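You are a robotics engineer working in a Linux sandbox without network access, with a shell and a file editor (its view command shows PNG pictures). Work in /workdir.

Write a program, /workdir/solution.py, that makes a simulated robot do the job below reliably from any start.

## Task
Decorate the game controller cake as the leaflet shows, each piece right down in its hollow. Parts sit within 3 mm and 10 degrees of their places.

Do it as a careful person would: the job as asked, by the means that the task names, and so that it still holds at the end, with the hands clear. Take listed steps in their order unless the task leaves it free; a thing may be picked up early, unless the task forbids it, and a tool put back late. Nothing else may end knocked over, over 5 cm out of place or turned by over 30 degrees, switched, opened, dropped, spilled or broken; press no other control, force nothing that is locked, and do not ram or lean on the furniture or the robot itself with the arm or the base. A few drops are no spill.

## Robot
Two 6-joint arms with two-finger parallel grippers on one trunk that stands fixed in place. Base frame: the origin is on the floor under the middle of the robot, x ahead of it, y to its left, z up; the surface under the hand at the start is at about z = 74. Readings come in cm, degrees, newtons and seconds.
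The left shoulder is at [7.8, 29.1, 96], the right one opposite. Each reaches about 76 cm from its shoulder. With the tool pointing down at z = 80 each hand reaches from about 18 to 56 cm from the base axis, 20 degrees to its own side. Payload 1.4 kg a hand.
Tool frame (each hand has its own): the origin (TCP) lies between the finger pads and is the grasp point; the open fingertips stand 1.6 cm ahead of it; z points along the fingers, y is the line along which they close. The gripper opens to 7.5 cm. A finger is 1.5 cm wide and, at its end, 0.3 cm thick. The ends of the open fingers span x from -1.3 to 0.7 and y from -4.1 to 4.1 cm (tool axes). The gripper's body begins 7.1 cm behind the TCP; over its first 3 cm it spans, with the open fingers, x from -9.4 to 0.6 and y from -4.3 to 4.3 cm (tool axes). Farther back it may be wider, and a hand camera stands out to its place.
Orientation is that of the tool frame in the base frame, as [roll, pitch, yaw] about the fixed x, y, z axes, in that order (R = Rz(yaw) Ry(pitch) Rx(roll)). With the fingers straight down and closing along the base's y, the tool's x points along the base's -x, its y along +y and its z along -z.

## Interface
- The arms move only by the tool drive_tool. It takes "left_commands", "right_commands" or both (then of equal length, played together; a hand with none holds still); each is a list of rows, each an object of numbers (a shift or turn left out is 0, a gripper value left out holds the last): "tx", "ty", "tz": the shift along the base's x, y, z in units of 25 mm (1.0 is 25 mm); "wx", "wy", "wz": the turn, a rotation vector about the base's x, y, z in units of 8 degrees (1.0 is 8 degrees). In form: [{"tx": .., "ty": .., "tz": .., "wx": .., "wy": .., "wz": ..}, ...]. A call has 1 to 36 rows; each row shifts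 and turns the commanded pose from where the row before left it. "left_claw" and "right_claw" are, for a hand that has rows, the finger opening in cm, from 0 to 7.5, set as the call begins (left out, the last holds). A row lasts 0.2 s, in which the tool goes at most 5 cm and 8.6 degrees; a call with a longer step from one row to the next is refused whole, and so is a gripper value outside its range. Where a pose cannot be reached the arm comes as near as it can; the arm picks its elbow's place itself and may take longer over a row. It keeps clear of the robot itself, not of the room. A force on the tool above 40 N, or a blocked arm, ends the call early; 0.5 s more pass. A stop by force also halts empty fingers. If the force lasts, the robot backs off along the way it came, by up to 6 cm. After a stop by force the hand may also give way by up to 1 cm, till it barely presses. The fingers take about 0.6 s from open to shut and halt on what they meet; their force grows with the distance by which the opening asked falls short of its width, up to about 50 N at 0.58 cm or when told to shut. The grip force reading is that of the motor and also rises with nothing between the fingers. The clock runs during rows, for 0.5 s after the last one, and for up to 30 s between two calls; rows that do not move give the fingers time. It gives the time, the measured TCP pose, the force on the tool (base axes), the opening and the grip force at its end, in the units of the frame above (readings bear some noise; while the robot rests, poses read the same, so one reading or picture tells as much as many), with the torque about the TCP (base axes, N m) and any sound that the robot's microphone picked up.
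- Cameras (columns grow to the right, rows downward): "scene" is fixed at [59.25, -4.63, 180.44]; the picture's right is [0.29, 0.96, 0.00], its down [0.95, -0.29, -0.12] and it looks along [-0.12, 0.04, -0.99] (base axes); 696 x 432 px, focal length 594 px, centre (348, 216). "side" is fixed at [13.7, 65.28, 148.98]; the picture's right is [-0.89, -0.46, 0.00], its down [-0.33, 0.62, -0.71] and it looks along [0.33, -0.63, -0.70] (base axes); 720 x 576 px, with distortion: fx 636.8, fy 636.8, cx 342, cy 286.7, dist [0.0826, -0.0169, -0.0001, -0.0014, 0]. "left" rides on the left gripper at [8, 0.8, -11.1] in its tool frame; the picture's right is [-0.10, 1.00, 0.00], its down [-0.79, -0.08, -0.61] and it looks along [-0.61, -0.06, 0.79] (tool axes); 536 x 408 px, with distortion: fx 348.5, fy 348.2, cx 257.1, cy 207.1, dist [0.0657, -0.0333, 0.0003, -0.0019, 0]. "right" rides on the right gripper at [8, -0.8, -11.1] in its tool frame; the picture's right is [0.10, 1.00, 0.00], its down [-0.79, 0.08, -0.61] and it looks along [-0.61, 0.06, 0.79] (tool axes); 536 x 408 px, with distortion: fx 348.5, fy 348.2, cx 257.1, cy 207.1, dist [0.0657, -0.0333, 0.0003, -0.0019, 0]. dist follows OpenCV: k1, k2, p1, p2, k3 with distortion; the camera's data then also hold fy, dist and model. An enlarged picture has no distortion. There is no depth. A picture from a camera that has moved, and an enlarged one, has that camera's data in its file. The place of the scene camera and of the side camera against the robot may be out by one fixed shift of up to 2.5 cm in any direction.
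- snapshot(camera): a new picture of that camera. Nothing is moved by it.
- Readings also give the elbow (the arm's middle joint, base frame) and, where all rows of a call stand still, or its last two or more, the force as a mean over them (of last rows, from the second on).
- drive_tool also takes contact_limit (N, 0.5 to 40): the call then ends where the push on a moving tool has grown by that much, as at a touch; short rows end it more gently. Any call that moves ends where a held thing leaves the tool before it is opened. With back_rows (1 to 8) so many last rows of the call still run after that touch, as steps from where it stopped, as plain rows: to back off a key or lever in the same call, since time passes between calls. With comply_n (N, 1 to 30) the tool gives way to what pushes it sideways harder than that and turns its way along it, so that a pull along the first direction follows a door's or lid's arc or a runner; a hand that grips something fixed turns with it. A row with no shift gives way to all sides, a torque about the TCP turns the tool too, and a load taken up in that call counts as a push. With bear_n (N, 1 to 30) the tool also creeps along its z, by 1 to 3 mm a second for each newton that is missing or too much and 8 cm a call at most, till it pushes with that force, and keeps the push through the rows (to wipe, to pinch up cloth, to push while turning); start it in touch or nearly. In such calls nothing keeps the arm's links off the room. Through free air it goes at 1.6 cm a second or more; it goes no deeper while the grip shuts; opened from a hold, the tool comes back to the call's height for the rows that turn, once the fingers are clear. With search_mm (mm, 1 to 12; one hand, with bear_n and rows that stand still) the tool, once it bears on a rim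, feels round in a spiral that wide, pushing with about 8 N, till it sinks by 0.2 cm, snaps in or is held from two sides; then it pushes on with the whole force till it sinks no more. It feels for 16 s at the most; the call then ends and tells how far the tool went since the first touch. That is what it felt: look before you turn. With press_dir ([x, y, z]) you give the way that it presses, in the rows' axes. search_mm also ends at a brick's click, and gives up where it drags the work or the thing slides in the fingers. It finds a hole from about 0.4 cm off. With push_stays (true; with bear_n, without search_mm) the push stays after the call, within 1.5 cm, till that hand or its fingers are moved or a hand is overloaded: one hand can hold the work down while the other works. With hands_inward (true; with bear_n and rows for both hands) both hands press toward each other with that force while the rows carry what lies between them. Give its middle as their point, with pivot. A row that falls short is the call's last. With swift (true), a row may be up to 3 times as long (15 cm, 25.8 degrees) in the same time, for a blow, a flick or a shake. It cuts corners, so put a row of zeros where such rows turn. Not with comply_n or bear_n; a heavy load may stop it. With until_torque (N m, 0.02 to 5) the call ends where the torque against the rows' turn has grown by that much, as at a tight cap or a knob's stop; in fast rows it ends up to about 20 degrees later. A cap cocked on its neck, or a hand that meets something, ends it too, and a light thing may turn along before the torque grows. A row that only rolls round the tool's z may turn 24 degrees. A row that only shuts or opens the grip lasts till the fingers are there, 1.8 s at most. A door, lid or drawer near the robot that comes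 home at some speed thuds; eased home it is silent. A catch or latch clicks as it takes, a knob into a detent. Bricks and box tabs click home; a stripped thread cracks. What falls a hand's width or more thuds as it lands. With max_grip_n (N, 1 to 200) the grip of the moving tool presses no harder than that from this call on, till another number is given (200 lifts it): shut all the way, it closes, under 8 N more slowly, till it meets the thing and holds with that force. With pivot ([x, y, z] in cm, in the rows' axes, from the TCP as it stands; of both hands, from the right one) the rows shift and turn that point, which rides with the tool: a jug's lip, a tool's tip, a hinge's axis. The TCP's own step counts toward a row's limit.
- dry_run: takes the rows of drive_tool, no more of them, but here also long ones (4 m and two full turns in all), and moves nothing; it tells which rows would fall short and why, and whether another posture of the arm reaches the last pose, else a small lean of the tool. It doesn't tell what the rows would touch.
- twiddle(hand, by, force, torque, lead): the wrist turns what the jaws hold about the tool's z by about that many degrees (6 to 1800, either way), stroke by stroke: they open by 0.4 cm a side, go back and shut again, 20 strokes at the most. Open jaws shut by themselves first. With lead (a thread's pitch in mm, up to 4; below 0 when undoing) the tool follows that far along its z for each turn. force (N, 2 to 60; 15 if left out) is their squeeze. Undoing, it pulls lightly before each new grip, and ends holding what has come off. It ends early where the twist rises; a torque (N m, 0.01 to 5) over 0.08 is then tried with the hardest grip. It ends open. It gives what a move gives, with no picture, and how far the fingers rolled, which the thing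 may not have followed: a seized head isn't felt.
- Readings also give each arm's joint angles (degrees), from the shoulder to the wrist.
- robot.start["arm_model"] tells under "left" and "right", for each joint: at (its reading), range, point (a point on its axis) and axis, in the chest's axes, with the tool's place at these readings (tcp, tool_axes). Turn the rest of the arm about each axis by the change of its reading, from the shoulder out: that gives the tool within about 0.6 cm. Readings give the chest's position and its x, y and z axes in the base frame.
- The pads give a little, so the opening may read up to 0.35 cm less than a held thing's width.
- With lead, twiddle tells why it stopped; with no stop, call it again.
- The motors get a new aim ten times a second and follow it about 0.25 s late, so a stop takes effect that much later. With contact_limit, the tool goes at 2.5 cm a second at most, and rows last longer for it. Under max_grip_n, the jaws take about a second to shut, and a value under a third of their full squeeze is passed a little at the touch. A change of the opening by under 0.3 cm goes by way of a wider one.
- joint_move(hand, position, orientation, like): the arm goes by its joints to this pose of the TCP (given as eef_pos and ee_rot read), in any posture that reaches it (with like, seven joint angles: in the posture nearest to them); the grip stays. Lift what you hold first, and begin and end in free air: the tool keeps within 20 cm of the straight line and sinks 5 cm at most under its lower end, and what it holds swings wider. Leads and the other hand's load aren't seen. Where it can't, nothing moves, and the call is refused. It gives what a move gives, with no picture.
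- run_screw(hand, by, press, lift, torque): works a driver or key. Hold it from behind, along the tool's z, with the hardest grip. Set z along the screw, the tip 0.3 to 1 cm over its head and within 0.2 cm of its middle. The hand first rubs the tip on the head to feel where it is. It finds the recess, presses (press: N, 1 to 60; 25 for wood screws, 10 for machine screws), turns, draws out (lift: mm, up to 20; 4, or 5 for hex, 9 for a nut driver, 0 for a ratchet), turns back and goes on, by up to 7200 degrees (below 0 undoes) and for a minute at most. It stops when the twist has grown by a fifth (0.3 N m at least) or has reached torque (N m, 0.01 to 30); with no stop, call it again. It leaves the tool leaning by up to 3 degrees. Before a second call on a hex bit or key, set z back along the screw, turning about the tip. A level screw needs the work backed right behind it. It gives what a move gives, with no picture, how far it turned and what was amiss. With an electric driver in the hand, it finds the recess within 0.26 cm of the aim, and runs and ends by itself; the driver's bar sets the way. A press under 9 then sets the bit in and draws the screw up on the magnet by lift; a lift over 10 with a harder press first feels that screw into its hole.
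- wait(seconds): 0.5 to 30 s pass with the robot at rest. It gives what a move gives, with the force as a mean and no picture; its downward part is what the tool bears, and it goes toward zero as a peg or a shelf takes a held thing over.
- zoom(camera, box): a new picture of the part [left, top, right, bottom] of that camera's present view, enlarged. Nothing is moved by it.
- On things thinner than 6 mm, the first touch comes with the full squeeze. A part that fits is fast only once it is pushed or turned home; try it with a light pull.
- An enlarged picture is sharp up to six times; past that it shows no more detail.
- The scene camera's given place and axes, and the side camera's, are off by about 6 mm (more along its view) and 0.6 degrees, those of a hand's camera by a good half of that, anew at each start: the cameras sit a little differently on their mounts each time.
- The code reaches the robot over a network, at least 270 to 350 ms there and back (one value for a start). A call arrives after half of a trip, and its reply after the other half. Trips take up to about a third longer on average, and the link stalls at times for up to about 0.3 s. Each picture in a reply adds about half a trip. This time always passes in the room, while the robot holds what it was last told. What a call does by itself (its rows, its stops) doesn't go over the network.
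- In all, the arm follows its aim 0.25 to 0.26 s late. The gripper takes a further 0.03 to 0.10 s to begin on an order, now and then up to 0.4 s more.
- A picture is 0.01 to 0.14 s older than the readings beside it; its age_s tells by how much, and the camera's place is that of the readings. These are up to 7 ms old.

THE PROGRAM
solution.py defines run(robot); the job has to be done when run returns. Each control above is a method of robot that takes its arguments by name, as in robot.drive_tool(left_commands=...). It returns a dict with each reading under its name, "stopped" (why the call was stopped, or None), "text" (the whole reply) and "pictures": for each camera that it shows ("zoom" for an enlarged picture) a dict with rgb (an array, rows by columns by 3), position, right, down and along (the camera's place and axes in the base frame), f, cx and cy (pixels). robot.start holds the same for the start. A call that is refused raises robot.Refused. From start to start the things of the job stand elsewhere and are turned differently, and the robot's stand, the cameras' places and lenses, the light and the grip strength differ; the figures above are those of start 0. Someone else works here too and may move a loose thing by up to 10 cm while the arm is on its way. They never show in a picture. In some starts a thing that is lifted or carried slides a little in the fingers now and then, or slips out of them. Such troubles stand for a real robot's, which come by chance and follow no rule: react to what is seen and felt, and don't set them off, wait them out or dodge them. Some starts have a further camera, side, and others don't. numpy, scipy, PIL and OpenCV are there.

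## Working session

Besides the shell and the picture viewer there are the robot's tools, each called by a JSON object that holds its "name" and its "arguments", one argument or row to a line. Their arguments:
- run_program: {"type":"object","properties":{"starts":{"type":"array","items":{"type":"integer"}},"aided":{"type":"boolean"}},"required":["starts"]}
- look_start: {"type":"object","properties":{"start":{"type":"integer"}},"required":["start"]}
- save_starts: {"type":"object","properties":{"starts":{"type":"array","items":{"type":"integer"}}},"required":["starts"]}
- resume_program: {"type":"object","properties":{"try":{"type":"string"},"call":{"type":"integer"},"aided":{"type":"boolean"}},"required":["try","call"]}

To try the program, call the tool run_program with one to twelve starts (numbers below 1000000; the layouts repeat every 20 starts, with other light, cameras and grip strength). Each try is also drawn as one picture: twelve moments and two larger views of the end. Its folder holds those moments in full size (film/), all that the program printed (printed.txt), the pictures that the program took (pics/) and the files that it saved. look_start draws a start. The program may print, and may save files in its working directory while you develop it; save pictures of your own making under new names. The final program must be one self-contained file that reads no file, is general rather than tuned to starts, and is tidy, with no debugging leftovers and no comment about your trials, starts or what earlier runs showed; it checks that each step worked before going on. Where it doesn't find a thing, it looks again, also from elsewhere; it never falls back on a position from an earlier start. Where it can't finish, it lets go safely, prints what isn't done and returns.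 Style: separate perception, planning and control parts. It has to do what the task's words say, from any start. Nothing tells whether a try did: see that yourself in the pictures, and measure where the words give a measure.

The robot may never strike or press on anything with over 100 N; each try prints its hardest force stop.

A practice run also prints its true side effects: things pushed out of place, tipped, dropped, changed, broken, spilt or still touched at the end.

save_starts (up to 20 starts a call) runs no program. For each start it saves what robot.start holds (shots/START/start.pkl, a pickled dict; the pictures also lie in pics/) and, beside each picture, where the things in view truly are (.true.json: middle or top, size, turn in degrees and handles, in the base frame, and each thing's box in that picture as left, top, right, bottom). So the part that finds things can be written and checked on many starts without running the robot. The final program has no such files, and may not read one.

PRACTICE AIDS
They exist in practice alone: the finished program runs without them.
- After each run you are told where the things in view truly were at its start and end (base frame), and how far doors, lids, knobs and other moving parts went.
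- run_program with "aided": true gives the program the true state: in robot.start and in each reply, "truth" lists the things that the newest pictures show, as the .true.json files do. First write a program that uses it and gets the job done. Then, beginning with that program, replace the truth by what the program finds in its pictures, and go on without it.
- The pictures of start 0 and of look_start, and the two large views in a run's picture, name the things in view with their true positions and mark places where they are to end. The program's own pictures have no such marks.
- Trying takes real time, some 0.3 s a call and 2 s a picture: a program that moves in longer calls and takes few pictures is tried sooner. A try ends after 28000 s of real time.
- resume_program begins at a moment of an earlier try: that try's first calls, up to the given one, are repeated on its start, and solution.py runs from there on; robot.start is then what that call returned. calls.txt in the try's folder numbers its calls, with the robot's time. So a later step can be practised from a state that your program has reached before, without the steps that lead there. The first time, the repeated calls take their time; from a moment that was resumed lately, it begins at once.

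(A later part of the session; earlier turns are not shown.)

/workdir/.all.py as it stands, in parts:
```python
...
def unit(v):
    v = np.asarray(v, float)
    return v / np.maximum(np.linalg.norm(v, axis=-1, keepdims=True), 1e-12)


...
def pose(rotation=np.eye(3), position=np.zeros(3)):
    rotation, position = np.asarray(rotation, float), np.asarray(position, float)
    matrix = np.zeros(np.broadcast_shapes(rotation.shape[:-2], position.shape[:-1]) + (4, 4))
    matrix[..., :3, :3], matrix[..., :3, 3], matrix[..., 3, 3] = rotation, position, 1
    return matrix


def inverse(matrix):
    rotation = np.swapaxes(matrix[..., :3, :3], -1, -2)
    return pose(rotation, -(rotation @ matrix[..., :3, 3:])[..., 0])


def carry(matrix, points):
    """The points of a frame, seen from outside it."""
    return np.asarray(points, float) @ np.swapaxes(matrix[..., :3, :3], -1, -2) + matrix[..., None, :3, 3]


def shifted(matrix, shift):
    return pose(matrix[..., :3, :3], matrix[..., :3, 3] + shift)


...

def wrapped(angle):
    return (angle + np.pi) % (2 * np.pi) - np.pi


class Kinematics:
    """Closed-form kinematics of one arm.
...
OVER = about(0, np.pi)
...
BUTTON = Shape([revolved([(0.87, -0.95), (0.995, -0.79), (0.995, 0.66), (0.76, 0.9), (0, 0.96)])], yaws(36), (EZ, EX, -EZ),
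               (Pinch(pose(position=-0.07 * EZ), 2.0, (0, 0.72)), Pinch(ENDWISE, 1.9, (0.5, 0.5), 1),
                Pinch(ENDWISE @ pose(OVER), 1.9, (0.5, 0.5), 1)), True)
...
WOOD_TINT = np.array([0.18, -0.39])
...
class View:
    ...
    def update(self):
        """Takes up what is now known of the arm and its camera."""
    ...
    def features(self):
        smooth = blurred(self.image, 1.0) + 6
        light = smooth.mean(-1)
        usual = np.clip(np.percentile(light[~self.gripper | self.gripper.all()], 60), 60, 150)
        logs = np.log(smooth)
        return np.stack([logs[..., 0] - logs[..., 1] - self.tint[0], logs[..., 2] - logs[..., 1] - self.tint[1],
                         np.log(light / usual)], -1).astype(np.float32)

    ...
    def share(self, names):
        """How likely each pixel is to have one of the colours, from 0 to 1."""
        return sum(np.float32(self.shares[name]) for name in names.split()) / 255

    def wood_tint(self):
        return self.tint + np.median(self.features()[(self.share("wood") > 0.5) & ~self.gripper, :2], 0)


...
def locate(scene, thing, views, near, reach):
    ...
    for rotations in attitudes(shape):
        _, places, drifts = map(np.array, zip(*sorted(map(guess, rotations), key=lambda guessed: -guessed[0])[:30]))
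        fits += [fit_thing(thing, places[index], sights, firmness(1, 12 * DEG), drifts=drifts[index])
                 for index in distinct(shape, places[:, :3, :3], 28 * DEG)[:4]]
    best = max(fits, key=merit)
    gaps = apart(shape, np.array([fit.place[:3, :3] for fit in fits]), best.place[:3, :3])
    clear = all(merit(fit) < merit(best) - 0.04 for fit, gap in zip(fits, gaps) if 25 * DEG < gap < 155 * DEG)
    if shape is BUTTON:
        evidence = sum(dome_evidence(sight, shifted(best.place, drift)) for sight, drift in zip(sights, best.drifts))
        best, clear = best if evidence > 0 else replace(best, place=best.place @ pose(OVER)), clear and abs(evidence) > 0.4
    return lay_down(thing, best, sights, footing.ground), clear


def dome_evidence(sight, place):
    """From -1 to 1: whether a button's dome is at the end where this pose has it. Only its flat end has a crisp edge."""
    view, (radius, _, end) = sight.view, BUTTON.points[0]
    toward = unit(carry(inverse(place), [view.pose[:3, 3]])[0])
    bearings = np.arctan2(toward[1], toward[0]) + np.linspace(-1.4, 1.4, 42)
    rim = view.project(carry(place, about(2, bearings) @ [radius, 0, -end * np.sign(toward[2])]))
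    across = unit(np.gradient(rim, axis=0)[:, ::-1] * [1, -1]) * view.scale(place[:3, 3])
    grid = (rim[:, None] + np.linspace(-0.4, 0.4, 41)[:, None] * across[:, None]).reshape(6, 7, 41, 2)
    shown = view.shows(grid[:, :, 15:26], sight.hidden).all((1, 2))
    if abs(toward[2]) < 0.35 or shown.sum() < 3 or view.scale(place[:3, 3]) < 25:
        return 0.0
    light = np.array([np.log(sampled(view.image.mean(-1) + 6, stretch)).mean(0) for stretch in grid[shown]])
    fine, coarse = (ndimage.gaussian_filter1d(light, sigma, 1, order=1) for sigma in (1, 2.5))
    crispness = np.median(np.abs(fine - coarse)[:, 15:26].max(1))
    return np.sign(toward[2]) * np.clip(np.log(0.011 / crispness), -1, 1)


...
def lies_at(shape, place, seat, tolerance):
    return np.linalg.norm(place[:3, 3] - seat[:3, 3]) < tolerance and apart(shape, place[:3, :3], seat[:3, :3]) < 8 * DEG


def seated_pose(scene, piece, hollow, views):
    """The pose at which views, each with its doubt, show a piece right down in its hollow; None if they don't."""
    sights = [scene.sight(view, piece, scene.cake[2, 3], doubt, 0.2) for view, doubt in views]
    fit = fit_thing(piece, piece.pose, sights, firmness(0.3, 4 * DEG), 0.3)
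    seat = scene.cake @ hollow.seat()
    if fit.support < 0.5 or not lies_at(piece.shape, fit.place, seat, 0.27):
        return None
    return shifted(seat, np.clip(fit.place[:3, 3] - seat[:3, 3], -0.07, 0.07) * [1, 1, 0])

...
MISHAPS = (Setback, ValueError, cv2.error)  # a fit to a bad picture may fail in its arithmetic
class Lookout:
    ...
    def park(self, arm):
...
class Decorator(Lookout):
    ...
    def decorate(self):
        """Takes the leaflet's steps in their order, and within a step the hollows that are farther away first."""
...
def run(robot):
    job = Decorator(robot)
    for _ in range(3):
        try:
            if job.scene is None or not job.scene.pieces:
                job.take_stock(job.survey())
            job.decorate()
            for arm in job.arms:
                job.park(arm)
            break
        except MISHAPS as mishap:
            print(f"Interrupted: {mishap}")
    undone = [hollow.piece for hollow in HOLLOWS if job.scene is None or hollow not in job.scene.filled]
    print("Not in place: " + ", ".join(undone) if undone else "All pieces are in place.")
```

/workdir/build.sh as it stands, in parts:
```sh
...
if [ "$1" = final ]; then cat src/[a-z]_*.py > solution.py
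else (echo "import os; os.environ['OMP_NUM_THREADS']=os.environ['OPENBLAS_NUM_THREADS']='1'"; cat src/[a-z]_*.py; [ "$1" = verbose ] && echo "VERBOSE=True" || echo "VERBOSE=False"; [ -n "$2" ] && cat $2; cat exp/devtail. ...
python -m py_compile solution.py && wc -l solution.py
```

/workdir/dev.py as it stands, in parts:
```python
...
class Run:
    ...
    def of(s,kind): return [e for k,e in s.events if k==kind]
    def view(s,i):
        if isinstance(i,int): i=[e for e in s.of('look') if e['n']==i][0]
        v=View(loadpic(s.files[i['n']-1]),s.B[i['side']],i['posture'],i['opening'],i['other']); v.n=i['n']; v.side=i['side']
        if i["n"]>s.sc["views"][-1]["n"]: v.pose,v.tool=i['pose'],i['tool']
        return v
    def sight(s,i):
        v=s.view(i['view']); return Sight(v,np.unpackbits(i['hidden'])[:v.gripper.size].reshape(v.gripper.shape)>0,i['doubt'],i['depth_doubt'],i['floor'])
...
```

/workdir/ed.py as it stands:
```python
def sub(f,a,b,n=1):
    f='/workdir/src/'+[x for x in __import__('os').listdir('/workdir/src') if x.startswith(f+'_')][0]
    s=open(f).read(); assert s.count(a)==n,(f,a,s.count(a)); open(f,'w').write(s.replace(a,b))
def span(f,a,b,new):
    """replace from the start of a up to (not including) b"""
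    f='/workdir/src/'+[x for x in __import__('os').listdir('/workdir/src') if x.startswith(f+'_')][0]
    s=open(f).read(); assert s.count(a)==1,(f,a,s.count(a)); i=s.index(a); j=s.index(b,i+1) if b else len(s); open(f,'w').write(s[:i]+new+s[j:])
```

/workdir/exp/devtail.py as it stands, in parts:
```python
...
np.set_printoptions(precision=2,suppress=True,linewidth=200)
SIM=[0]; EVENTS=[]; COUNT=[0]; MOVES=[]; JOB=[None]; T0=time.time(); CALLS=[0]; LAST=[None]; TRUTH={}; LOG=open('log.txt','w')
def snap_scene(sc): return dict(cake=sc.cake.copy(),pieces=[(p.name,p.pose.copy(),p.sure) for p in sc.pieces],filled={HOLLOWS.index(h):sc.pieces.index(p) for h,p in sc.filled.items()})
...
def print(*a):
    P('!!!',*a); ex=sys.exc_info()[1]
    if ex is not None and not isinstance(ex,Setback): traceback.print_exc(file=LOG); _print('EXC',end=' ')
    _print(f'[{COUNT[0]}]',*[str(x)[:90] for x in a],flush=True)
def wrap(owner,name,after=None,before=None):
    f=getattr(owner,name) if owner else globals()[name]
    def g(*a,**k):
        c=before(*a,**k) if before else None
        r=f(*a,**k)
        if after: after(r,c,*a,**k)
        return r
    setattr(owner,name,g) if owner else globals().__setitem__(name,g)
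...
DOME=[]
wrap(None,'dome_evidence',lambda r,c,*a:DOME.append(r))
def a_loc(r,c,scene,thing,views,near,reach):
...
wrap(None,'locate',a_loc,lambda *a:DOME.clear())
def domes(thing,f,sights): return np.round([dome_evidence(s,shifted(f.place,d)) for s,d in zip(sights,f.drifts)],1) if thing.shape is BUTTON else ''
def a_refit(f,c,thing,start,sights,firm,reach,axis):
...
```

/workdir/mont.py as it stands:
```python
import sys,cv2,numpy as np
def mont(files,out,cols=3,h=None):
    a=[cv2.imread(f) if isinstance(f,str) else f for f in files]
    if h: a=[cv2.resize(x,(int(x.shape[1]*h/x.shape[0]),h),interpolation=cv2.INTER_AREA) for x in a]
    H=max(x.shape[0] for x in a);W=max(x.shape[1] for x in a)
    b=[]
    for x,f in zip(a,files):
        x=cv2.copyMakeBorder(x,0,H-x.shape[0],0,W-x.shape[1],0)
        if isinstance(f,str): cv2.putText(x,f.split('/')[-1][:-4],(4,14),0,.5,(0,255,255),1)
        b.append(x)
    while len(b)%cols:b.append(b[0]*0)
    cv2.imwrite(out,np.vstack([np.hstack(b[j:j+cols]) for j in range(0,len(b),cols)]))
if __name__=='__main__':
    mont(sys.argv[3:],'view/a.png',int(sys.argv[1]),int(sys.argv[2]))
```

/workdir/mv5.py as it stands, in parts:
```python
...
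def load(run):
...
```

View /workdir/view/a.png

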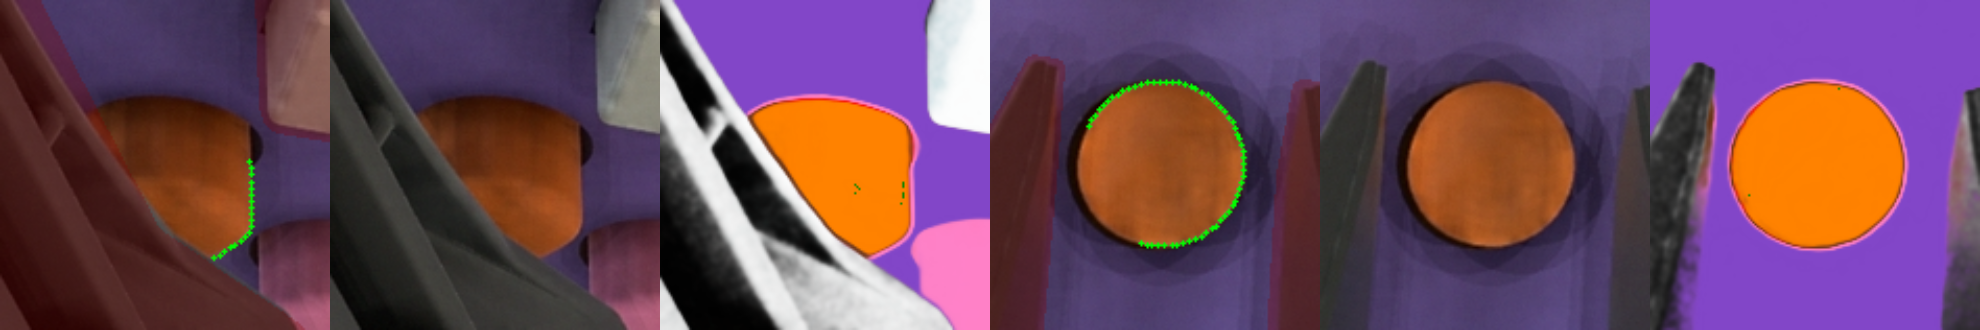

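```bash
cd /workdir; cat t35.py; cat dev.py | sed -n 1,200p
```

```text
from dev import *
# t35.py run n... : overlays of the refits whose last view is picture n
R=Run(sys.argv[1]); ims=[]
for e in R.of('refit'):
    if e['sights'][-1]['view']['n'] in map(int,sys.argv[2:]):
        th=Thing(e['name'],*PIECES[e['name']])
        for s,d in zip(e['sights'],e['drifts']):
            S=R.sight(s); v=S.view; pl=shifted(e['place'],d); im=bgr(v,1.6)
            im[S.hidden]=im[S.hidden]*.7+np.array([0,0,40])
            ed=outline_edges(S,th,pl,3); sup=ed.support(pl); px=v.project(carry(pl,ed.points))
            for p,u in zip(px,sup): dots(im,[p],(0,int(255*u),int(255*(1-u))),1)
            c=v.project(pl[:3,3]); h=int(v.scale(pl[:3,3])*(th.shape.radius+.8)); x0,y0=np.int32(np.clip(c-h,0,v.size-2*h).clip(0))
            for a in (im,bgr(v,1.6),classes(v)): ims.append(cv2.resize(a[y0:y0+2*h,x0:x0+2*h],(330,330)))
rows=[np.hstack(ims[i:i+3]) for i in range(0,len(ims),3)]
if len(rows)%2: rows.append(0*rows[0])
cv2.imwrite('view/a.png',np.vstack([np.hstack(rows[i:i+2]) for i in range(0,len(rows),2)]))
import sys,glob,json,pickle,os,time
exec(compile(''.join(open(f).read() for f in sorted(glob.glob('/workdir/src/[a-z]_*.py'))),'/workdir/.all.py','exec'))
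open('/workdir/.all.py','w').write(''.join(open(f).read() for f in sorted(glob.glob('/workdir/src/[a-z]_*.py'))))
from mont import mont
np.set_printoptions(precision=2,suppress=True,linewidth=170)
def rd(r,h): return pose(Rotation.from_euler('xyz',r[h+'_ee_rot'],degrees=True).as_matrix(),r[h+'_eef_pos'])
def loadpic(f):
    p={k:(np.array(v) if isinstance(v,list) else v) for k,v in json.load(open(f[:-4]+'.json')).items()}
    p['rgb']=cv2.imread(f)[...,::-1].copy(); p['file']=f; return p
def campose(p):
    u,_,vt=np.linalg.svd(np.c_[p['right'],p['down'],p['along']]); return pose(u@vt,p['position'])
def picfiles(run):
    return sorted([f for f in glob.glob(run+'/pics/*.png') if not os.path.basename(f).startswith('000')],key=lambda f:int(os.path.basename(f).split('_')[0]))
def loadlog(run):
    L=pickle.load(open(run+'/log.pkl','rb')); fs=iter(picfiles(run))
    for e in L[1:]:
        for c,p in e[2].get('pictures',{}).items(): p['file']=next(fs)
    return L
SURVEYS=['data/s%d'%s for s in(29,24,33,35,37,39,20,25)]
def shots(run):
    L=loadlog(run); out=[]
    for name,kw,r,ex in L:
        if name=='zoom':
            p=loadpic(r['pictures']['zoom']['file']); out.append(dict(ex['tag'],pic=p))
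    return L[0][2],out
def bgr(v,gain=1.3): return np.uint8(np.clip(v.image[...,::-1]*gain,0,255)).copy()
def dots(im,px,col=(0,255,0),r=0):
    for p in px:
        if np.abs(p).max()<5000: cv2.circle(im,(int(round(p[0])),int(round(p[1]))),r,col,-1)
    return im
def draw_thing(im,v,shape,place,col=(0,255,0)): return dots(im,v.project(carry(place,silhouette(v,shape,place)[0])),col)
def draw_cake(im,v,cake,col=(0,255,0),hid=None,r=0): return dots(im,v.project(carry(cake,rim_edges(v,cake,v.gripper if hid is None else hid,2.5).points)),col,r)
PAL=dict(wood=(90,140,180),tan=(60,170,220),purple=(200,70,130),teal=(160,150,70),blue=(200,50,0),white=(255,255,255),black=(0,0,0),brown=(20,50,100),pink=(200,130,255),red=(0,0,255),orange=(0,130,255),yellow=(0,255,255),green=(0,200,0))
def classes(v): return np.uint8(sum(v.share(k)[...,None]*np.array(PAL[k]) for k in v.shares))
def load_views(run):
    st,S=shots(run); st['pictures']={h:loadpic(f'{run}/pics/000_{h}.png') for h in('left','right')} if os.path.exists(f'{run}/pics/000_left.json') else st['pictures']
    B={h:Body(h,st) for h in('left','right')}; V=[]
    for s in S:
        b=B[s['side']]; q=b.kinematics.solve(campose(s['pic'])@inverse(b.given_mount))
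        v=View(s['pic'],b,np.r_[q,s['slack']],s['opening']); v.tag=s['tag']; v.side=s['side']; V.append(v)
    return st,B,V
def load_cal(run):
    st,B,V=load_views(run)
    cake,c=pickle.load(open(run+'/cal.pkl','rb'))
    for h in B: B[h].mount,B[h].tint,B[h].errors=c[h]
    for v in V: v.update()
    tr=[t for t in st['truth'] if 'controller' in t['name']][0]
    W=cake@inverse(pose(about(2,tr['yaw']*DEG),np.array(tr['centre'])+[0,0,3]))  # true world -> my world
    return st,B,V,cake,W
class Run:
    def __init__(s,run):
        s.run=run; d=pickle.load(open(run+'/ev.pkl','rb')); s.events,s.moves,s.start=d['events'],d['moves'],d['start']; s.files=picfiles(run)
        st=dict(s.start); s.B={h:Body(h,st) for h in('left','right')}
        e=[e for k,e in s.events if k=='scene']
        if e:
            s.sc=e[0]
            for h,b in s.B.items(): b.mount,b.tint,b.errors=s.sc['bodies'][h]
    def of(s,kind): return [e for k,e in s.events if k==kind]
    def view(s,i):
        if isinstance(i,int): i=[e for e in s.of('look') if e['n']==i][0]
        v=View(loadpic(s.files[i['n']-1]),s.B[i['side']],i['posture'],i['opening'],i['other']); v.n=i['n']; v.side=i['side']
        if i["n"]>s.sc["views"][-1]["n"]: v.pose,v.tool=i['pose'],i['tool']
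        return v
    def sight(s,i):
        v=s.view(i['view']); return Sight(v,np.unpackbits(i['hidden'])[:v.gripper.size].reshape(v.gripper.shape)>0,i['doubt'],i['depth_doubt'],i['floor'])
    def scene(s,snap=None):
        sc=object.__new__(Scene); e=s.sc; sc.cake=e['cake']; sc.table=sc.cake[2,3]-6
        sc.boards=[Thing('box',BOARD,('teal',),p) for p in e['boards']]; sc.holders=[Thing('box',HOLDER,('white',),p) for p in e['holders']]
        sc.open=np.unpackbits(e['open'])[:PLAN[...,0].size].reshape(PLAN.shape[:2])>0; sc.bounds=np.float32(e['bounds'])+np.float32(sc.table); sc.pieces=[]; sc.filled={}; sc.field=np.unpackbits(e.get('field',e['open']))[:PLAN[...,0].size].reshape(PLAN.shape[:2])>0
        if snap: sc.cake=snap['cake']; sc.pieces=[Thing(n,*PIECES[n],p,u) for n,p,u in snap['pieces']]; sc.filled={HOLLOWS[h]:sc.pieces[i] for h,i in snap.get('filled',{}).items()}
        return sc
```

```bash
cd /workdir; cat > t53.py <<'EOF'
from dev import *
rows=[]
for run in sys.argv[1:]:
    R=Run(run)
    for e in R.of('refit'):
        if 'button' not in e['name'] or e['by'] not in('aim_at','seated'): continue
        for s,d in zip(e['sights'],e['drifts']):
            S=R.sight(s); pl=shifted(e['place'],d); ev=dome_evidence(S,pl)
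            if ev: t=unit(carry(inverse(pl),[S.view.pose[:3,3]])[0])[2]; rows.append((t,ev,run,s['view']['n']))
a=np.array([r[:2] for r in rows])
for lo,hi in[(-1,-.9),(-.9,-.35),(.35,.5),(.5,.7),(.7,.85),(.85,.9),(.9,.93),(.93,.96),(.96,.98),(.98,1)]:
    m=(a[:,0]>lo)&(a[:,0]<=hi); print(lo,hi,m.sum(),np.percentile(a[m,1],[0,10,50]) if m.any() else '')
print([r for r in rows if r[1]<0.05])
EOF
ls runs/025_start66/pics | wc -l; python t53.py runs/028_* runs/025_*
```

```text
306
-1 -0.9 0 
-0.9 -0.35 5 [0.89 0.94 1.  ]
0.35 0.5 35 [0.05 0.42 0.83]
0.5 0.7 98 [0.18 0.57 1.  ]
0.7 0.85 48 [0.44 0.72 1.  ]
0.85 0.9 14 [0.46 0.55 0.92]
0.9 0.93 6 [0.24 0.28 0.54]
0.93 0.96 1 [0.83 0.83 0.83]
0.96 0.98 3 [-0.29 -0.19  0.22]
0.98 1 6 [-1. -1. -1.]
[(np.float64(0.3963692031058551), np.float64(0.04567846283316612), 'runs/028_start71', 112), (np.float64(0.9957690983573984), np.float64(-1.0), 'runs/028_start71', 126), (np.float64(0.997701413981157), np.float64(-1.0), 'runs/025_start69', 96), (np.float64(0.9851233927214691), np.float64(-0.43795815110206604), 'runs/025_start69', 116), (np.float64(0.9995185353400933), np.float64(-1.0), 'runs/025_start73', 115), (np.float64(0.9967200189568832), np.float64(-1.0), 'runs/025_start79', 102), (np.float64(0.9654136644433585), np.float64(-0.29013219475746155), 'runs/025_start79', 111), (np.float64(0.9975214662991105), np.float64(-1.0), 'runs/025_start79', 122)]
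```

```bash
cd /workdir; grep -B14 -A10 MISSED runs/028_start65/log.txt | cut -c1-160; echo; grep -B9 -A8 MISSED runs/028_start78/log.txt | cut -c1-160; grep -h -B2 -A8 'no longer' runs/028_start7[28]/log.txt | cut -c1-160
```

```text
[75|192]   shut left 1.1 lean 53 tips 1.49
[76|194]   check_hold [-0.04  0.02  0.01] [0.7 0.7 0.3] s [0.88] 94 
[76|194] dest [50.72  3.3  80.5 ] tilt 0 IN bend 40 lean 23
[78|198]   measure [ 0.   -0.03 -0.02] [-0.3  0.3  0.3] s [0.92 0.9 ] 123 
[78|198]     over seat [ 0.23 -0.11  3.59] tilt 0.0 yaw -0.3
[78|205]     line_up [ 0.86 -0.19 -0.  ] -> [0.01 0.   0.  ] 6
[80|207]   measure [-0.   -0.01 -0.02] [0.2 0.  0.1] s [0.9  0.86] 119 
[80|207]     over seat [0.14 0.31 1.66] tilt 0.9 yaw -1.2
[80|210]     line_up [-0.03 -0.03 -0.01] -> [-0.01  0.02  0.02] 3
[82|212]   measure [0.01 0.01 0.01] [-0.2 -0.1  0.1] s [0.91 0.91] 119 
[82|212]     over seat [0.17 0.22 1.45] tilt 0.7 yaw 0.4
[82|212]     line_up [ 0.02  0.03 -0.  ] -> [ 0.02  0.03 -0.  ] 0
[82|213]   dip 1.55 sunk [-0.18  0.17 -0.09] F [6.0, -2.2, 1.2]
[82|215]   dip -0.78 sunk [-0.35  0.21 -0.71] F [1.9, -0.7, -1.9]
[82|215]   MISSED [-0.35  0.21 -0.71]
[84|217]   measure [-0.    0.03  0.02] [-0.1 -0.1  0.1] s [0.9  0.88] 119 
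[84|217]     over seat [0.21 0.34 1.3 ] tilt 0.7 yaw 0.5
[84|218]     line_up [-0.2   0.13 -0.02] -> [ 0.01 -0.03 -0.03] 1
[86|220]   measure [0.01 0.03 0.02] [-0.1  0.2  0. ] s [0.91 0.87] 118 
[86|220]     over seat [0.11 0.23 1.59] tilt 1.0 yaw -0.1
[86|220]     line_up [-0.   -0.02 -0.01] -> [-0.   -0.02 -0.01] 0
[86|221]   dip 1.69 sunk [ 0.04 -0.04  0.15] F [-4.8, 2.8, -0.6]
[86|223]   ENTERED [ 0.   -0.06  0.42]
[88|227] seated? bar [-0.08  0.07  0.01] [ 0.2 -0.1 -0.3] [0.91 0.87] 97 
[88|227] ===== pink button t 654 cpu 92 sim 532

[71|192]     line_up [-0.1   0.15 -0.01] -> [-0.06  0.06 -0.01] 6
[73|194]   measure [ 0.02  0.01 -0.01] [-0.1 -1.3 -0.1] s [0.64 0.83] 134 
[73|194]     over seat [0.15 0.24 1.22] tilt 1.0 yaw 0.9
[73|200]     line_up [-0.09  0.02 -0.01] -> [-0.01  0.03  0.02] 6
[75|202]   measure [ 0. -0. -0.] [-0.1  0.1 -0. ] s [0.74 0.81] 135 
[75|202]     over seat [0.2  0.16 1.29] tilt 1.2 yaw 0.8
[75|209]     line_up [0.02 0.07 0.  ] -> [-0.    0.09  0.  ] 6
[75|210]   dip 1.83 sunk [-0.06 -0.02  0.08] F [-1.4, -0.3, 0.9]
[75|212]   dip -0.85 sunk [-0.1   0.07 -0.06] F [12.1, -7.7, 0.2]
[75|212]   MISSED [-0.1   0.07 -0.06]
[77|214]   measure [ 0.01 -0.   -0.02] [0.1 0.2 0.1] s [0.83 0.56] 134 
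[77|214]     over seat [0.02 0.13 0.56] tilt 2.0 yaw 0.8
[77|220]     line_up [-0.18  0.04 -0.07] -> [ 0.01 -0.04 -0.03] 6
[79|222]   measure [ 0.05  0.   -0.  ] [0.7 0.  0.1] s [0.66 0.83] 137 
[79|222]     over seat [0.01 0.18 1.45] tilt 1.7 yaw 1.7
[79|223]     line_up [-0.02 -0.13 -0.04] -> [ 0.02 -0.   -0.02] 1
[79|224]   dip 1.53 sunk [-0.04 -0.13  0.17] F [-1.7, 1.4, 0.3]
[79|226]   ENTERED [-0.08 -0.02  0.55]
--
[132|382]     line_up [-0.06  0.12 -0.  ] -> [-0.03  0.01  0.03] 5
[134|384]   measure [-0.02 -0.02  0.02] [ 0.3  0.1 -0.1] s [0.78 0.9 ] 119 [0. 0.]
[134|384]     over seat [-0.19  0.3   1.63] tilt 0.4 yaw 28.8
[134|387]     line_up [-0.   -0.06  0.04] -> [ 0.   -0.03  0.02] 3
[136|389]   measure [-0.02 -0.02  0.02] [ 0.1 -0.1 -0. ] s [0.75 0.91] 120 [0.2 0. ]
[136|389]     over seat [-0.17  0.27  1.65] tilt 0.5 yaw 28.7
[136|396]     line_up [ 0.02 -0.04  0.01] -> [-0.08  0.05  0.05] 6
[136|397]   dip 1.00 sunk [-0.14  0.13  0.12] F [-8.9, -3.6, 0.1]
[136|399]   dip -0.89 sunk [-0.26  0.17 -0.2 ] F [2.9, 1.5, -0.6]
[136|399]   MISSED [-0.26  0.17 -0.2 ]
[138|401]   measure [-0.03 -0.03  0.05] [-0.2  0.9  0. ] s [0.69 0.87] 116 [0.2 0. ]
[138|401]     over seat [0.05 0.21 0.78] tilt 1.6 yaw 28.4
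[138|403]     line_up [-0.19  0.05 -0.05] -> [-0.03 -0.    0.03] 2
[140|405]   measure [-0.12 -0.08  0.06] [ 0.9 -0.6  0. ] s [0.79 0.88] 119 [0.3 0. ]
[140|405]     over seat [-0.04  0.09  1.01] tilt 1.2 yaw 29.7
[140|405]     line_up [-0.   -0.02  0.01] -> [-0.   -0.02  0.01] 0
[140|406]   dip 1.11 sunk [0.01 0.03 0.27] F [-9.9, -5.2, -1.0]
[140|409]   ENTERED [-0.13 -0.01  0.49]
[123|343]   aim_at [-0.08  0.15 -0.17] [-0.2 -0.2 -0. ] s [0.93] 120 [1.]
[124|345]   aim_at [0. 0. 0.] [0. 0. 0.] s [0.] 103 [1.]
[124|345] !!! yellow button: the yellow button is no longer where it was
[126|353] cake in place [0. 0. 0. 0. 0. 0.]
[136|378] look again [array([ 52.07, -35.95]), array([51.75, 20.23]), array([56.62, 20.29])] -> [array([ 52.08, -35.94]), array([51.73, 20.24]), array([56.6 , 2
[136|378] SEARCH yellow button [ 61.94 -45.66  74.51]
[138|382] locate yellow button [ 56.52 -46.96  74.68] tilt 0 s[0.92 0.7 ] clear el [55, 27] [1. 1.]
[138|382] search -> [ 56.52 -46.96  74.68]
[139|385]   aim_at [ 0.11  0.22 -0.09] [-0.3 -0.2  0.1] s [0.96] 160 [0.7]
[140|387]   aim_at [ 0.03  0.16 -0.03] [-0.1 -0.2  0.3] s [0.94] 157 [1.]
[140|388]     trim [-0.04  0.06 -0.12] -> [-0.04  0.06 -0.12]
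--
[101|289] ===== green button t 804 cpu 100 sim 684
[102|293]   aim_at [-0.01  0.05 -0.  ] [ 0.  0. -0.] s [0.] 160 [1.]
[102|293] !!! green button: the green button is no longer where it was
[104|301] cake in place [0. 0. 0. 0. 0. 0.]
[114|326] look again [array([ 52.44, -25.7 ]), array([51.43, 30.53]), array([56.5 , 30.71])] -> [array([ 52.42, -25.66]), array([51.4 , 30.54]), array([56.51, 3
[114|326] SEARCH green button [ 60.23 -18.71  75.71]
[116|330] locate green button [ 55.08 -24.19  75.72] tilt 0 s[0.78 0.81] clear el [55, 25] [0.5 0.8]
[116|330] search -> [ 55.08 -24.19  75.72]
[117|333]   aim_at [-0.01 -0.02 -0.05] [-0.1 -0.  -0. ] s [0.93] 160 [1.]
[118|335]   aim_at [ 0.05 -0.03 -0.  ] [-0.1  0.1  0.1] s [0.88] 157 [0.8]
[118|338]     trim [-0.14  0.08 -0.24] -> [-0.16 -0.05 -0.19]
```

```bash
cd /workdir; cat > t54.py <<'EOF'
from dev import *
T=[]
for f in sorted(glob.glob('runs/02[2-9]_*/ev.pkl')):
    d=pickle.load(open(f,'rb'))
    for k,e in d['events']:
        if k=='scene':
            for h,b in e['bodies'].items(): T.append(b[1]-WOOD_TINT)
            break
T=np.array(T); print(len(T),T.mean(0),T.std(0),T.min(0),T.max(0))
EOF
python t54.py
cat src/[a-z]_*.py > /tmp/all.py; awk 'length>120' /tmp/all.py | wc -l; awk '{ if (length>m) m=length } END {print m}' /tmp/all.py
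python - <<'EOF'
import ast,collections,re
src=open('/tmp/all.py').read(); t=ast.parse(src)
defs=[]
for n in ast.walk(t):
    if isinstance(n,(ast.FunctionDef,ast.ClassDef)): defs.append(n.name)
    if isinstance(n,ast.Name) and isinstance(n.ctx,ast.Store): defs.append(n.id)
    if isinstance(n,ast.Attribute) and isinstance(n.ctx,ast.Store): defs.append(n.attr)
    if isinstance(n,ast.alias): defs.append(n.asname or n.name)
used=collections.Counter([n.id for n in ast.walk(t) if isinstance(n,ast.Name) and isinstance(n.ctx,ast.Load)]+[n.attr for n in ast.walk(t) if isinstance(n,ast.Attribute) and isinstance(n.ctx,ast.Load)])
print('unused',sorted({d for d in defs if not used[d]}))
for f in ast.walk(t):
    if isinstance(f,ast.FunctionDef):
        loads={n.id for n in ast.walk(f) if isinstance(n,ast.Name) and isinstance(n.ctx,ast.Load)}
        stores={n.id for n in ast.walk(f) if isinstance(n,ast.Name) and isinstance(n.ctx,ast.Store)}|{a.arg for a in f.args.args}
        if stores-loads-{'_','self'}: print(f.name,stores-loads-{'_','self'})
EOF
python -m pyflakes /tmp/all.py 2>&1 | head -3; python -m black --version 2>&1 | head -1
```

```text
80 [-0.    0.01] [0.04 0.04] [-0.08 -0.08] [0.09 0.1 ]
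79
143
unused ['_', '__getitem__', '__post_init__', 'run', 'wrapped']
python3.13: No module named pyflakes
python3.13: No module named black
```

```bash
cd /workdir; cat > t55.py <<'EOF'
from dev import *
def new(self):
    tints, middle = self.features()[~self.gripper, :2], np.zeros(2)
    for reach in (0.25, 0.15, 0.1):
        middle = np.median(np.r_[[middle], tints[np.linalg.norm(tints - middle, axis=1) < reach]], 0)
    return self.tint + middle
for run in sorted(glob.glob('runs/028_*'))+sorted(glob.glob('runs/025_*')):
    R=Run(run); out=[]
    for h in('left','right'):
        e=[e for e in R.of('look') if e['side']==h][0]; b=R.B[h]; t=b.tint.copy(); b.tint=WOOD_TINT
        v=R.view(e); out.append(new(v)-t); worst=[0,0]
        for c in itertools.product((-.14,0,.14),repeat=2):
            b.tint=t-np.array(c); v.update()
            worst=np.maximum(worst,[np.abs(v.wood_tint()-t).max(),np.abs(new(v)-t).max()])
        out.append(worst)
    print(run,np.round(out,3).tolist())
EOF
python t55.py 2>&1 | grep -v -i warn
```

```text
runs/028_start65 [[0.0, -0.0], [0.27, 0.0], [-0.0, 0.001], [0.252, 0.001]]
runs/028_start71 [[-0.0, 0.0], [0.243, 0.0], [0.0, 0.0], [0.251, 0.0]]
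runs/028_start72 [[-0.001, 0.001], [0.265, 0.001], [0.0, -0.002], [0.227, 0.002]]
runs/028_start74 [[-0.0, -0.0], [0.272, 0.0], [-0.0, -0.0], [0.249, 0.0]]
runs/028_start76 [[0.0, -0.001], [0.276, 0.001], [0.0, -0.001], [0.247, 0.001]]
runs/028_start78 [[0.0, -0.0], [0.24, 0.0], [0.0, -0.0], [0.259, 0.0]]
runs/028_start81 [[-0.005, 0.005], [0.25, 0.005], [-0.001, 0.002], [0.248, 0.002]]
runs/025_start66 [[0.0, -0.0], [0.224, 0.0], [0.0, -0.001], [0.249, 0.001]]
runs/025_start69 [[-0.0, -0.0], [0.279, 0.0], [0.0, -0.0], [0.248, 0.0]]
runs/025_start73 [[-0.0, 0.0], [0.266, 0.0], [-0.0, -0.0], [0.233, 0.0]]
runs/025_start75 [[-0.003, 0.003], [0.278, 0.003], [-0.001, 0.003], [0.253, 0.003]]
runs/025_start77 [[-0.0, 0.0], [0.237, 0.0], [-0.003, 0.004], [0.266, 0.004]]
runs/025_start79 [[-0.0, 0.0], [0.255, 0.0], [0.0, 0.0], [0.247, 0.0]]
```

```bash
cd /workdir; cat > e_tmp.py <<'EOF'
from ed import *
sub('c','''        return self.tint + np.median(self.features()[(self.share("wood") > 0.5) & ~self.gripper, :2], 0)
''','''        """The tint of the commonest colour that is roughly that of wood."""
        tints, middle = self.features()[~self.gripper, :2], np.zeros(2)
        for reach in (0.25, 0.15, 0.1):
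            middle = np.median(np.r_[[middle], tints[np.linalg.norm(tints - middle, axis=1) < reach]], 0)
        return self.tint + middle
''')
sub('e','''    if abs(toward[2]) < 0.35 or shown.sum() < 3''','''    if not 0.35 < abs(toward[2]) < 0.93 or shown.sum() < 3''')
sub('e','''    if fit.support < 0.5 or not lies_at(piece.shape, fit.place, seat, 0.27):
''','''    upside_down = piece.shape is BUTTON and dome_evidence(sights, fit) < -0.5
    if fit.support < 0.5 or upside_down or not lies_at(piece.shape, fit.place, seat, 0.27):
''')
sub('e','''        evidence = sum(dome_evidence(sight, shifted(best.place, drift)) for sight, drift in zip(sights, best.drifts))
        best, clear = best if evidence > 0 else replace(best, place=best.place @ pose(OVER)), clear and abs(evidence) > 0.4
''','''        evidence = dome_evidence(sights, best)
        best = best if evidence > 0 else replace(best, place=best.place @ pose(OVER))
        clear = clear and abs(evidence) > 0.4
''')
sub('e','''def dome_evidence(sight, place):
    """From -1 to 1: whether a button's dome is at the end where this pose has it. Only its flat end has a crisp edge."""
''','''def dome_evidence(sights, fit):
    """Above 0 if the sights show a button's dome at the end where the fit has it, below 0 if at the other."""
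    return sum(dome_vote(sight, shifted(fit.place, drift)) for sight, drift in zip(sights, fit.drifts))


def dome_vote(sight, place):
    """What one sight says of that, from -1 to 1. Seen at a slant, only the flat end has a crisp edge."""
''')
sub('i','''            job.decorate()
            for arm in job.arms:
                job.park(arm)
            break
        except MISHAPS as mishap:
            print(f"Interrupted: {mishap}")
''','''            job.decorate()
            break
        except MISHAPS as mishap:
            print(f"Interrupted: {mishap}")
    for arm in 2 * job.arms:
        with suppress(*MISHAPS):
            job.park(arm)
''')
sub('a','''def wrapped(angle):
    return (angle + np.pi) % (2 * np.pi) - np.pi


''','')
EOF
python e_tmp.py
python - <<'EOF'
s=open('exp/devtail.py').read()
s=s.replace("wrap(None,'dome_evidence'","wrap(None,'dome_vote'").replace("[dome_evidence(s,","[dome_vote(s,").replace("SIM=[0];","def wrapped(a): return (a+np.pi)%(2*np.pi)-np.pi\nSIM=[0];",1)
open('exp/devtail.py','w').write(s)
EOF
sed -i 's/dome_evidence/dome_vote/' t53.py
for f in src/*.py; do awk -v f=${f:4:1} 'length>120 {print f NR": "$0}' $f; done
```

```text
a123:         links = self.lengths[:, None] * (np.sin(pitches)[..., None] * out[..., None, :] + np.cos(pitches)[..., None] * EZ)
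b59: BUTTON = Shape([revolved([(0.87, -0.95), (0.995, -0.79), (0.995, 0.66), (0.76, 0.9), (0, 0.96)])], yaws(36), (EZ, EX, -EZ),
b66:               (EZ, EX, unit([1, 1, 0])), (Pinch(pose(), 5.0, (0.7, 0.75)), Pinch(pose(position=1.7 * EX), 1.7, (0.65, 0.75), 2)))
b69:               (Pinch(pose(position=1.64 * EZ), 3.2, (0, 0.44)), Pinch(pose(position=-0.6 * EZ), 1.4, (0, 1.7), 0.5)), True)
b125: CAKE_HALF = np.array([(0, -5.7), (6.5, -6), (7.8, -6.4), (9.9, -8.2), (11.2, -8.5), (12.7, -8.2), (13.8, -7), (14.2, -4.3),
c264:     """Edges near the thing's outline that have its colour inside and, unless the background shares it, another outside."""
c268:     keep = view.shows(pixels, hidden) & view.shows(pixels + 3 * normals, hidden) & (carry(place, points)[:, 2] > sight.floor)
c278:     own, behind = (np.array([sampled(share, at) for share in shares])[parts, np.arange(len(parts))] for at in (grid, beyond))
c308:     return Fit(place, sum(map(np.sum, supports)) / (seen + 5), seen, drifts, [row.sum() / (len(row) + 5) for row in supports])
c316:     keep = view.shows(pixels, hidden) & view.shows(pixels + 3 * normals, hidden) & view.shows(pixels - 3 * normals, hidden)
c333:     """Edges near the rims and, more sparsely, near the seated pieces, each given with its sight and its pose on the cake."""
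d86:     starts = [shifted(place, way * (place[:3, 3] - view.pose[:3, 3])) for _, place in matches[:4] for way in (-0.06, 0, 0.06)]
d105:     return after.support > 0.6 * before.support and np.linalg.norm(new - old, axis=1).max() < 0.6 * view.scale(before.place[:3, 3])
e46:     return np.r_[points[near], (points[near, None] + part[..., None] * (points[far] - points[near, None])).reshape(-1, 3)]
e77:             box.pose = fit_thing(box, start, sights, firmness([0.5, 0.5, 0.02], np.array([0.02, 0.02, 3]) * DEG), 0.7).place
e85:                 flush = pose(position=(BOARD.size[1] - np.tile(sides[::-1], 2))[:, None] / 2 * EY)  # the rest of it may be covered
e113:         self.field = grown(clear, -0.5) & (PLAN[..., 0] > BEAM[:, 0].max() + 1) & (PLAN[..., 0] < 82) & (np.abs(PLAN[..., 1]) < 75)
e119:         return [carry(self.cake, CAKE_BODY), carry(self.cake, TRAY)] + [box.parts()[0] for box in self.boards + self.holders]
e154:         return grown(view.shows(pixels, view.covered) & (view.shows(pixels, cake) | (ground > self.cake[2, 3] - 1)), -1.5)
e165:         return Sight(view, self.hidden(view, piece.pose[:3, 3], floor, piece), doubt, depth_doubt, self.sunk_below(floor))
e178:         known = view.mask([part for piece in self.pieces if piece.sure and piece.name == name for part in piece.parts()], 0.2)
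e185:         """Middles, areas and lengths, in pixels, of what has the named piece's colour and isn't known to be something else."""
e187:         _, _, stats, middles = cv2.connectedComponentsWithStats(cv2.morphologyEx(region, cv2.MORPH_OPEN, disc(0.3 * scale)))
e207:         costs = np.log(areas / scale ** 2 / PIECES[name][0].area()) ** 2 + (misses / reach) ** 2 + 100 * (misses > reach)
e272:         self.view, self.thing, self.middle, self.shrink = view, thing, view.project(place), self.DETAIL / view.scale(place)
e277:         self.gains = {name: np.float32((sampled(share, grid) - 0.5) * view.shows(grid, hidden) - 0.02) for name, share in shares.items()}
e280:         """How well the shape, turned as at this place, covers its colours at best, and the pixel of its middle there."""
e296:     return np.linalg.solve(sum(across) + pull, sum(a @ view.pose[:3, 3] for a, view in zip(across, views)) + pull @ guess)
e322:     sights = [Sight(view, scene.hidden(view, near, floor, thing), 0.001 if view is views[0] else 0.12, 0, scene.sunk_below(floor))
e324:     around = [Patch(sight.view, sight.hidden | scene.lookalikes(sight.view, thing.name), thing, near, reach) for sight in sights]
e329:         shown = np.array([slid(view, place, pixel - view.project(place[:3, 3]))[:3, 3] for view, pixel in zip(views, pixels)])
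e388:     """Fits a thing that is expected at a pose, but may have shifted by up to `reach` and turned a little about an axis."""
e413:         parts = [clipped(part, -EZ, -level) for piece in scene.pieces for part in piece.parts() if part[:, 2].max() > level]
e415:         seated = [(piece, scene.sight(view, piece, level), inverse(scene.cake) @ piece.pose) for piece in scene.filled.values()
e432:     return np.linalg.norm(place[:3, 3] - seat[:3, 3]) < tolerance and apart(shape, place[:3, :3], seat[:3, :3]) < 8 * DEG
g43:     """Cost of a view: it should be near, so many degrees over the plane across an axis, and at an angle to some others."""
g81:         bites = lattice(np.unique(pinch.half[0] * np.array([-0.7, 0, 0.7])), [0], pinch.half[1] * np.array([-1, -0.7, -0.35, 0, 0.35, 0.7, 1]))
g84:         wider = np.unique(np.round([p * [1, 0, 1] for p in np.vstack(inner) if abs(p[1]) > pinch.width / 2 + 0.05], 1), axis=0)
g93:             found += [(pinch.frame @ tool, pinch.width, bulk @ rotation, pinch.cost + 5 * over(span, 0.85) + 0.4 * abs(bite[0]))
g185:             ways += [[first, arm.home, last, goal], [first, np.r_[arm.home[0], first[1:]], np.r_[arm.home[0], last[1:]], last, goal]]
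g198:         rotations, looks, distances = map(np.array, zip(*itertools.product(rotations.reshape(-1, 3, 3), looks, (19, 23, 28, 34, 42, 50))))
g202:         costs = cost(rays, distances) + np.abs(looks[:, 0]) + 0.5 * np.abs(angles - arm.angles).max(-1) + np.exp(-room / (6 * DEG))
g207:         costs += 8 * over(np.minimum(self.clearance(line).min(1), gap_between((line, np.zeros(27)), (middles[:-4], radii[:-4]))), 1.0)
g209:         free = (self.headroom(arm, angles) > TRAVEL_GAP + 0.5) & (gap_between(balls(body, angles), (middles, radii)) > ARM_GAP + 2.5)
g280:                 leaning = np.array([rotation] + [turn(way * 13 * DEG * axis) @ rotation for axis in axes for way in (-1, 1)])
g350:                 options.append((min(self.gaps(arm.body, angles, OPEN)[1], 1) - 0.01 * np.linalg.norm(toward), angles, tool @ arm.hold))
h25:         self.picture_size, self.focal, self.centre = np.array(lens["rgb"].shape[1::-1]), lens["f"], (lens["cx"], lens["cy"])
h34:         """Angles for a tool pose given about the arm's base: bearing and heading count outward, height from the table."""
h36:         position = self.kinematics.base * [1, 1, 0] + [out * np.cos(bearing), out * np.sin(bearing), TABLE_LEVEL + height]
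h91:         return {self.side + "_commands": [dict(zip(("tx", "ty", "tz", "wx", "wy", "wz"), step.tolist())) for step in steps]}
h139:                 self.take_in(self.robot.joint_move(hand=self.side, position=tool[:3, 3].tolist(), orientation=turned.tolist(),
h164:             step = used * np.linalg.lstsq(np.r_[slopes * used, np.eye(6) / (15 * DEG)], np.r_[miss, np.zeros(6)], rcond=None)[0]
h188:             self.follow([self.angles + (1 if abs(step).max() > 1.5 * DEG else 0.85) * step], 1.0, free=height > 0.4 * HOVER)
h212:             pixel, zoom = inner[:2] / inner[2] * self.focal + self.centre, np.clip(size[1] * inner[2] / self.focal / span, 1, 6)
h215:         picture = self.call("zoom", camera=self.side, box=np.r_[middle - half, middle + half].tolist())["pictures"]["zoom"]
i6: # Poses of each hand for a look round, and for a wider one: distance and bearing from its base, height, lean and heading.
i27:         """Corners of a way that is clear and that the robot allows, to the first goal that has one; None if none has."""
i32:         """Takes the arm to the first of the goals that it can get to, if need be by parking the other. Tells whether it did."""
i78:         """Looks over the table and calibrates the hands on the cake, anew if that is moved meanwhile. Returns the views."""
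i94:         """Both hands' views from these stances. At first, each camera is set right by the table's colour and its fingers."""
i138:             cake = calibrate(bodies, [(view, inverse(view.pose) @ fit.place, information) for view, fit, information in found],
i173:         near = np.minimum(piece.pose[:3, 3], [np.inf, np.inf, scene.ground()[cells(piece.pose[:3, 3])] + shape.size[2] / 2 + offset])
i178:             views.append(self.peer(planner, near, shape.radius, cost, 2 * shape.radius + 4 * offset + (3.5 if views else 6.5)))
i198:             scene.pieces += [Thing(name, *PIECES[name], pose(position=place)) for place in places[:max(1, wanted.count(name))]]
i199:         missing = [piece for piece in sorted(scene.pieces, key=lambda piece: -piece.pose[1, 3]) if not self.confirm(piece)]
i215:         """Seeks a piece in the views, then with further looks: near a place, and wherever none has shown. Returns it, if found."""
i247:         loose = [piece for piece in self.scene.pieces if piece.name == hollow.piece and piece not in self.scene.filled.values()]
i251:         return self.search(hollow.piece, loose[0].pose[:3, 3] if loose else seat, self.look_again(), 14) or (loose[1:] or [None])[0]
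i317:         lowest = np.r_[carry(tool, arm.load_points()), carry(tool, gripper_points(arm.opening, 4)) - 0.2 * EZ][:, 2].min()
i327:         """Sees with both cameras where the held piece is over the cake. Returns the cake's pose as the arm should take it."""
i335:         sights = [Sight(view, cover | scene.hidden(view, start[:3, 3], scene.cake[2, 3], piece, False), anchors[each].doubt, 0.3)
i337:         fit = refit(piece, start, sights, firmness(0.4, np.array([1.5, 4, 1.5]) * DEG, own.tool[:3, :3]), 1.0, own.tool[:3, 1])
i356:         self.face(arm.other, handling, target, 0.8, looking_down(32, [target - (planned @ arm.body.mount)[:3, 3]], 75), angles)
i358:         offsets = [0.02 * inward] + [0.08 * about(2, (2 * self.misfits + turns) * 140 * DEG) @ inward for turns in (-2, -1)]
i364:         views = [(anchor.set_right(each.look(piece.pose[:3, 3], 9 + piece.shape.size[2])), anchor.doubt) for each, anchor in anchors.items()]
i442:         """Looks at the whole cake with each hand. A hollow whose piece doesn't show right down in it counts as empty again."""
i445:             if self.face(arm, Planner(scene), middle, 4, looking_along(unit(middle - arm.kinematics.base) - 0.7 * EZ, 34)):
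```

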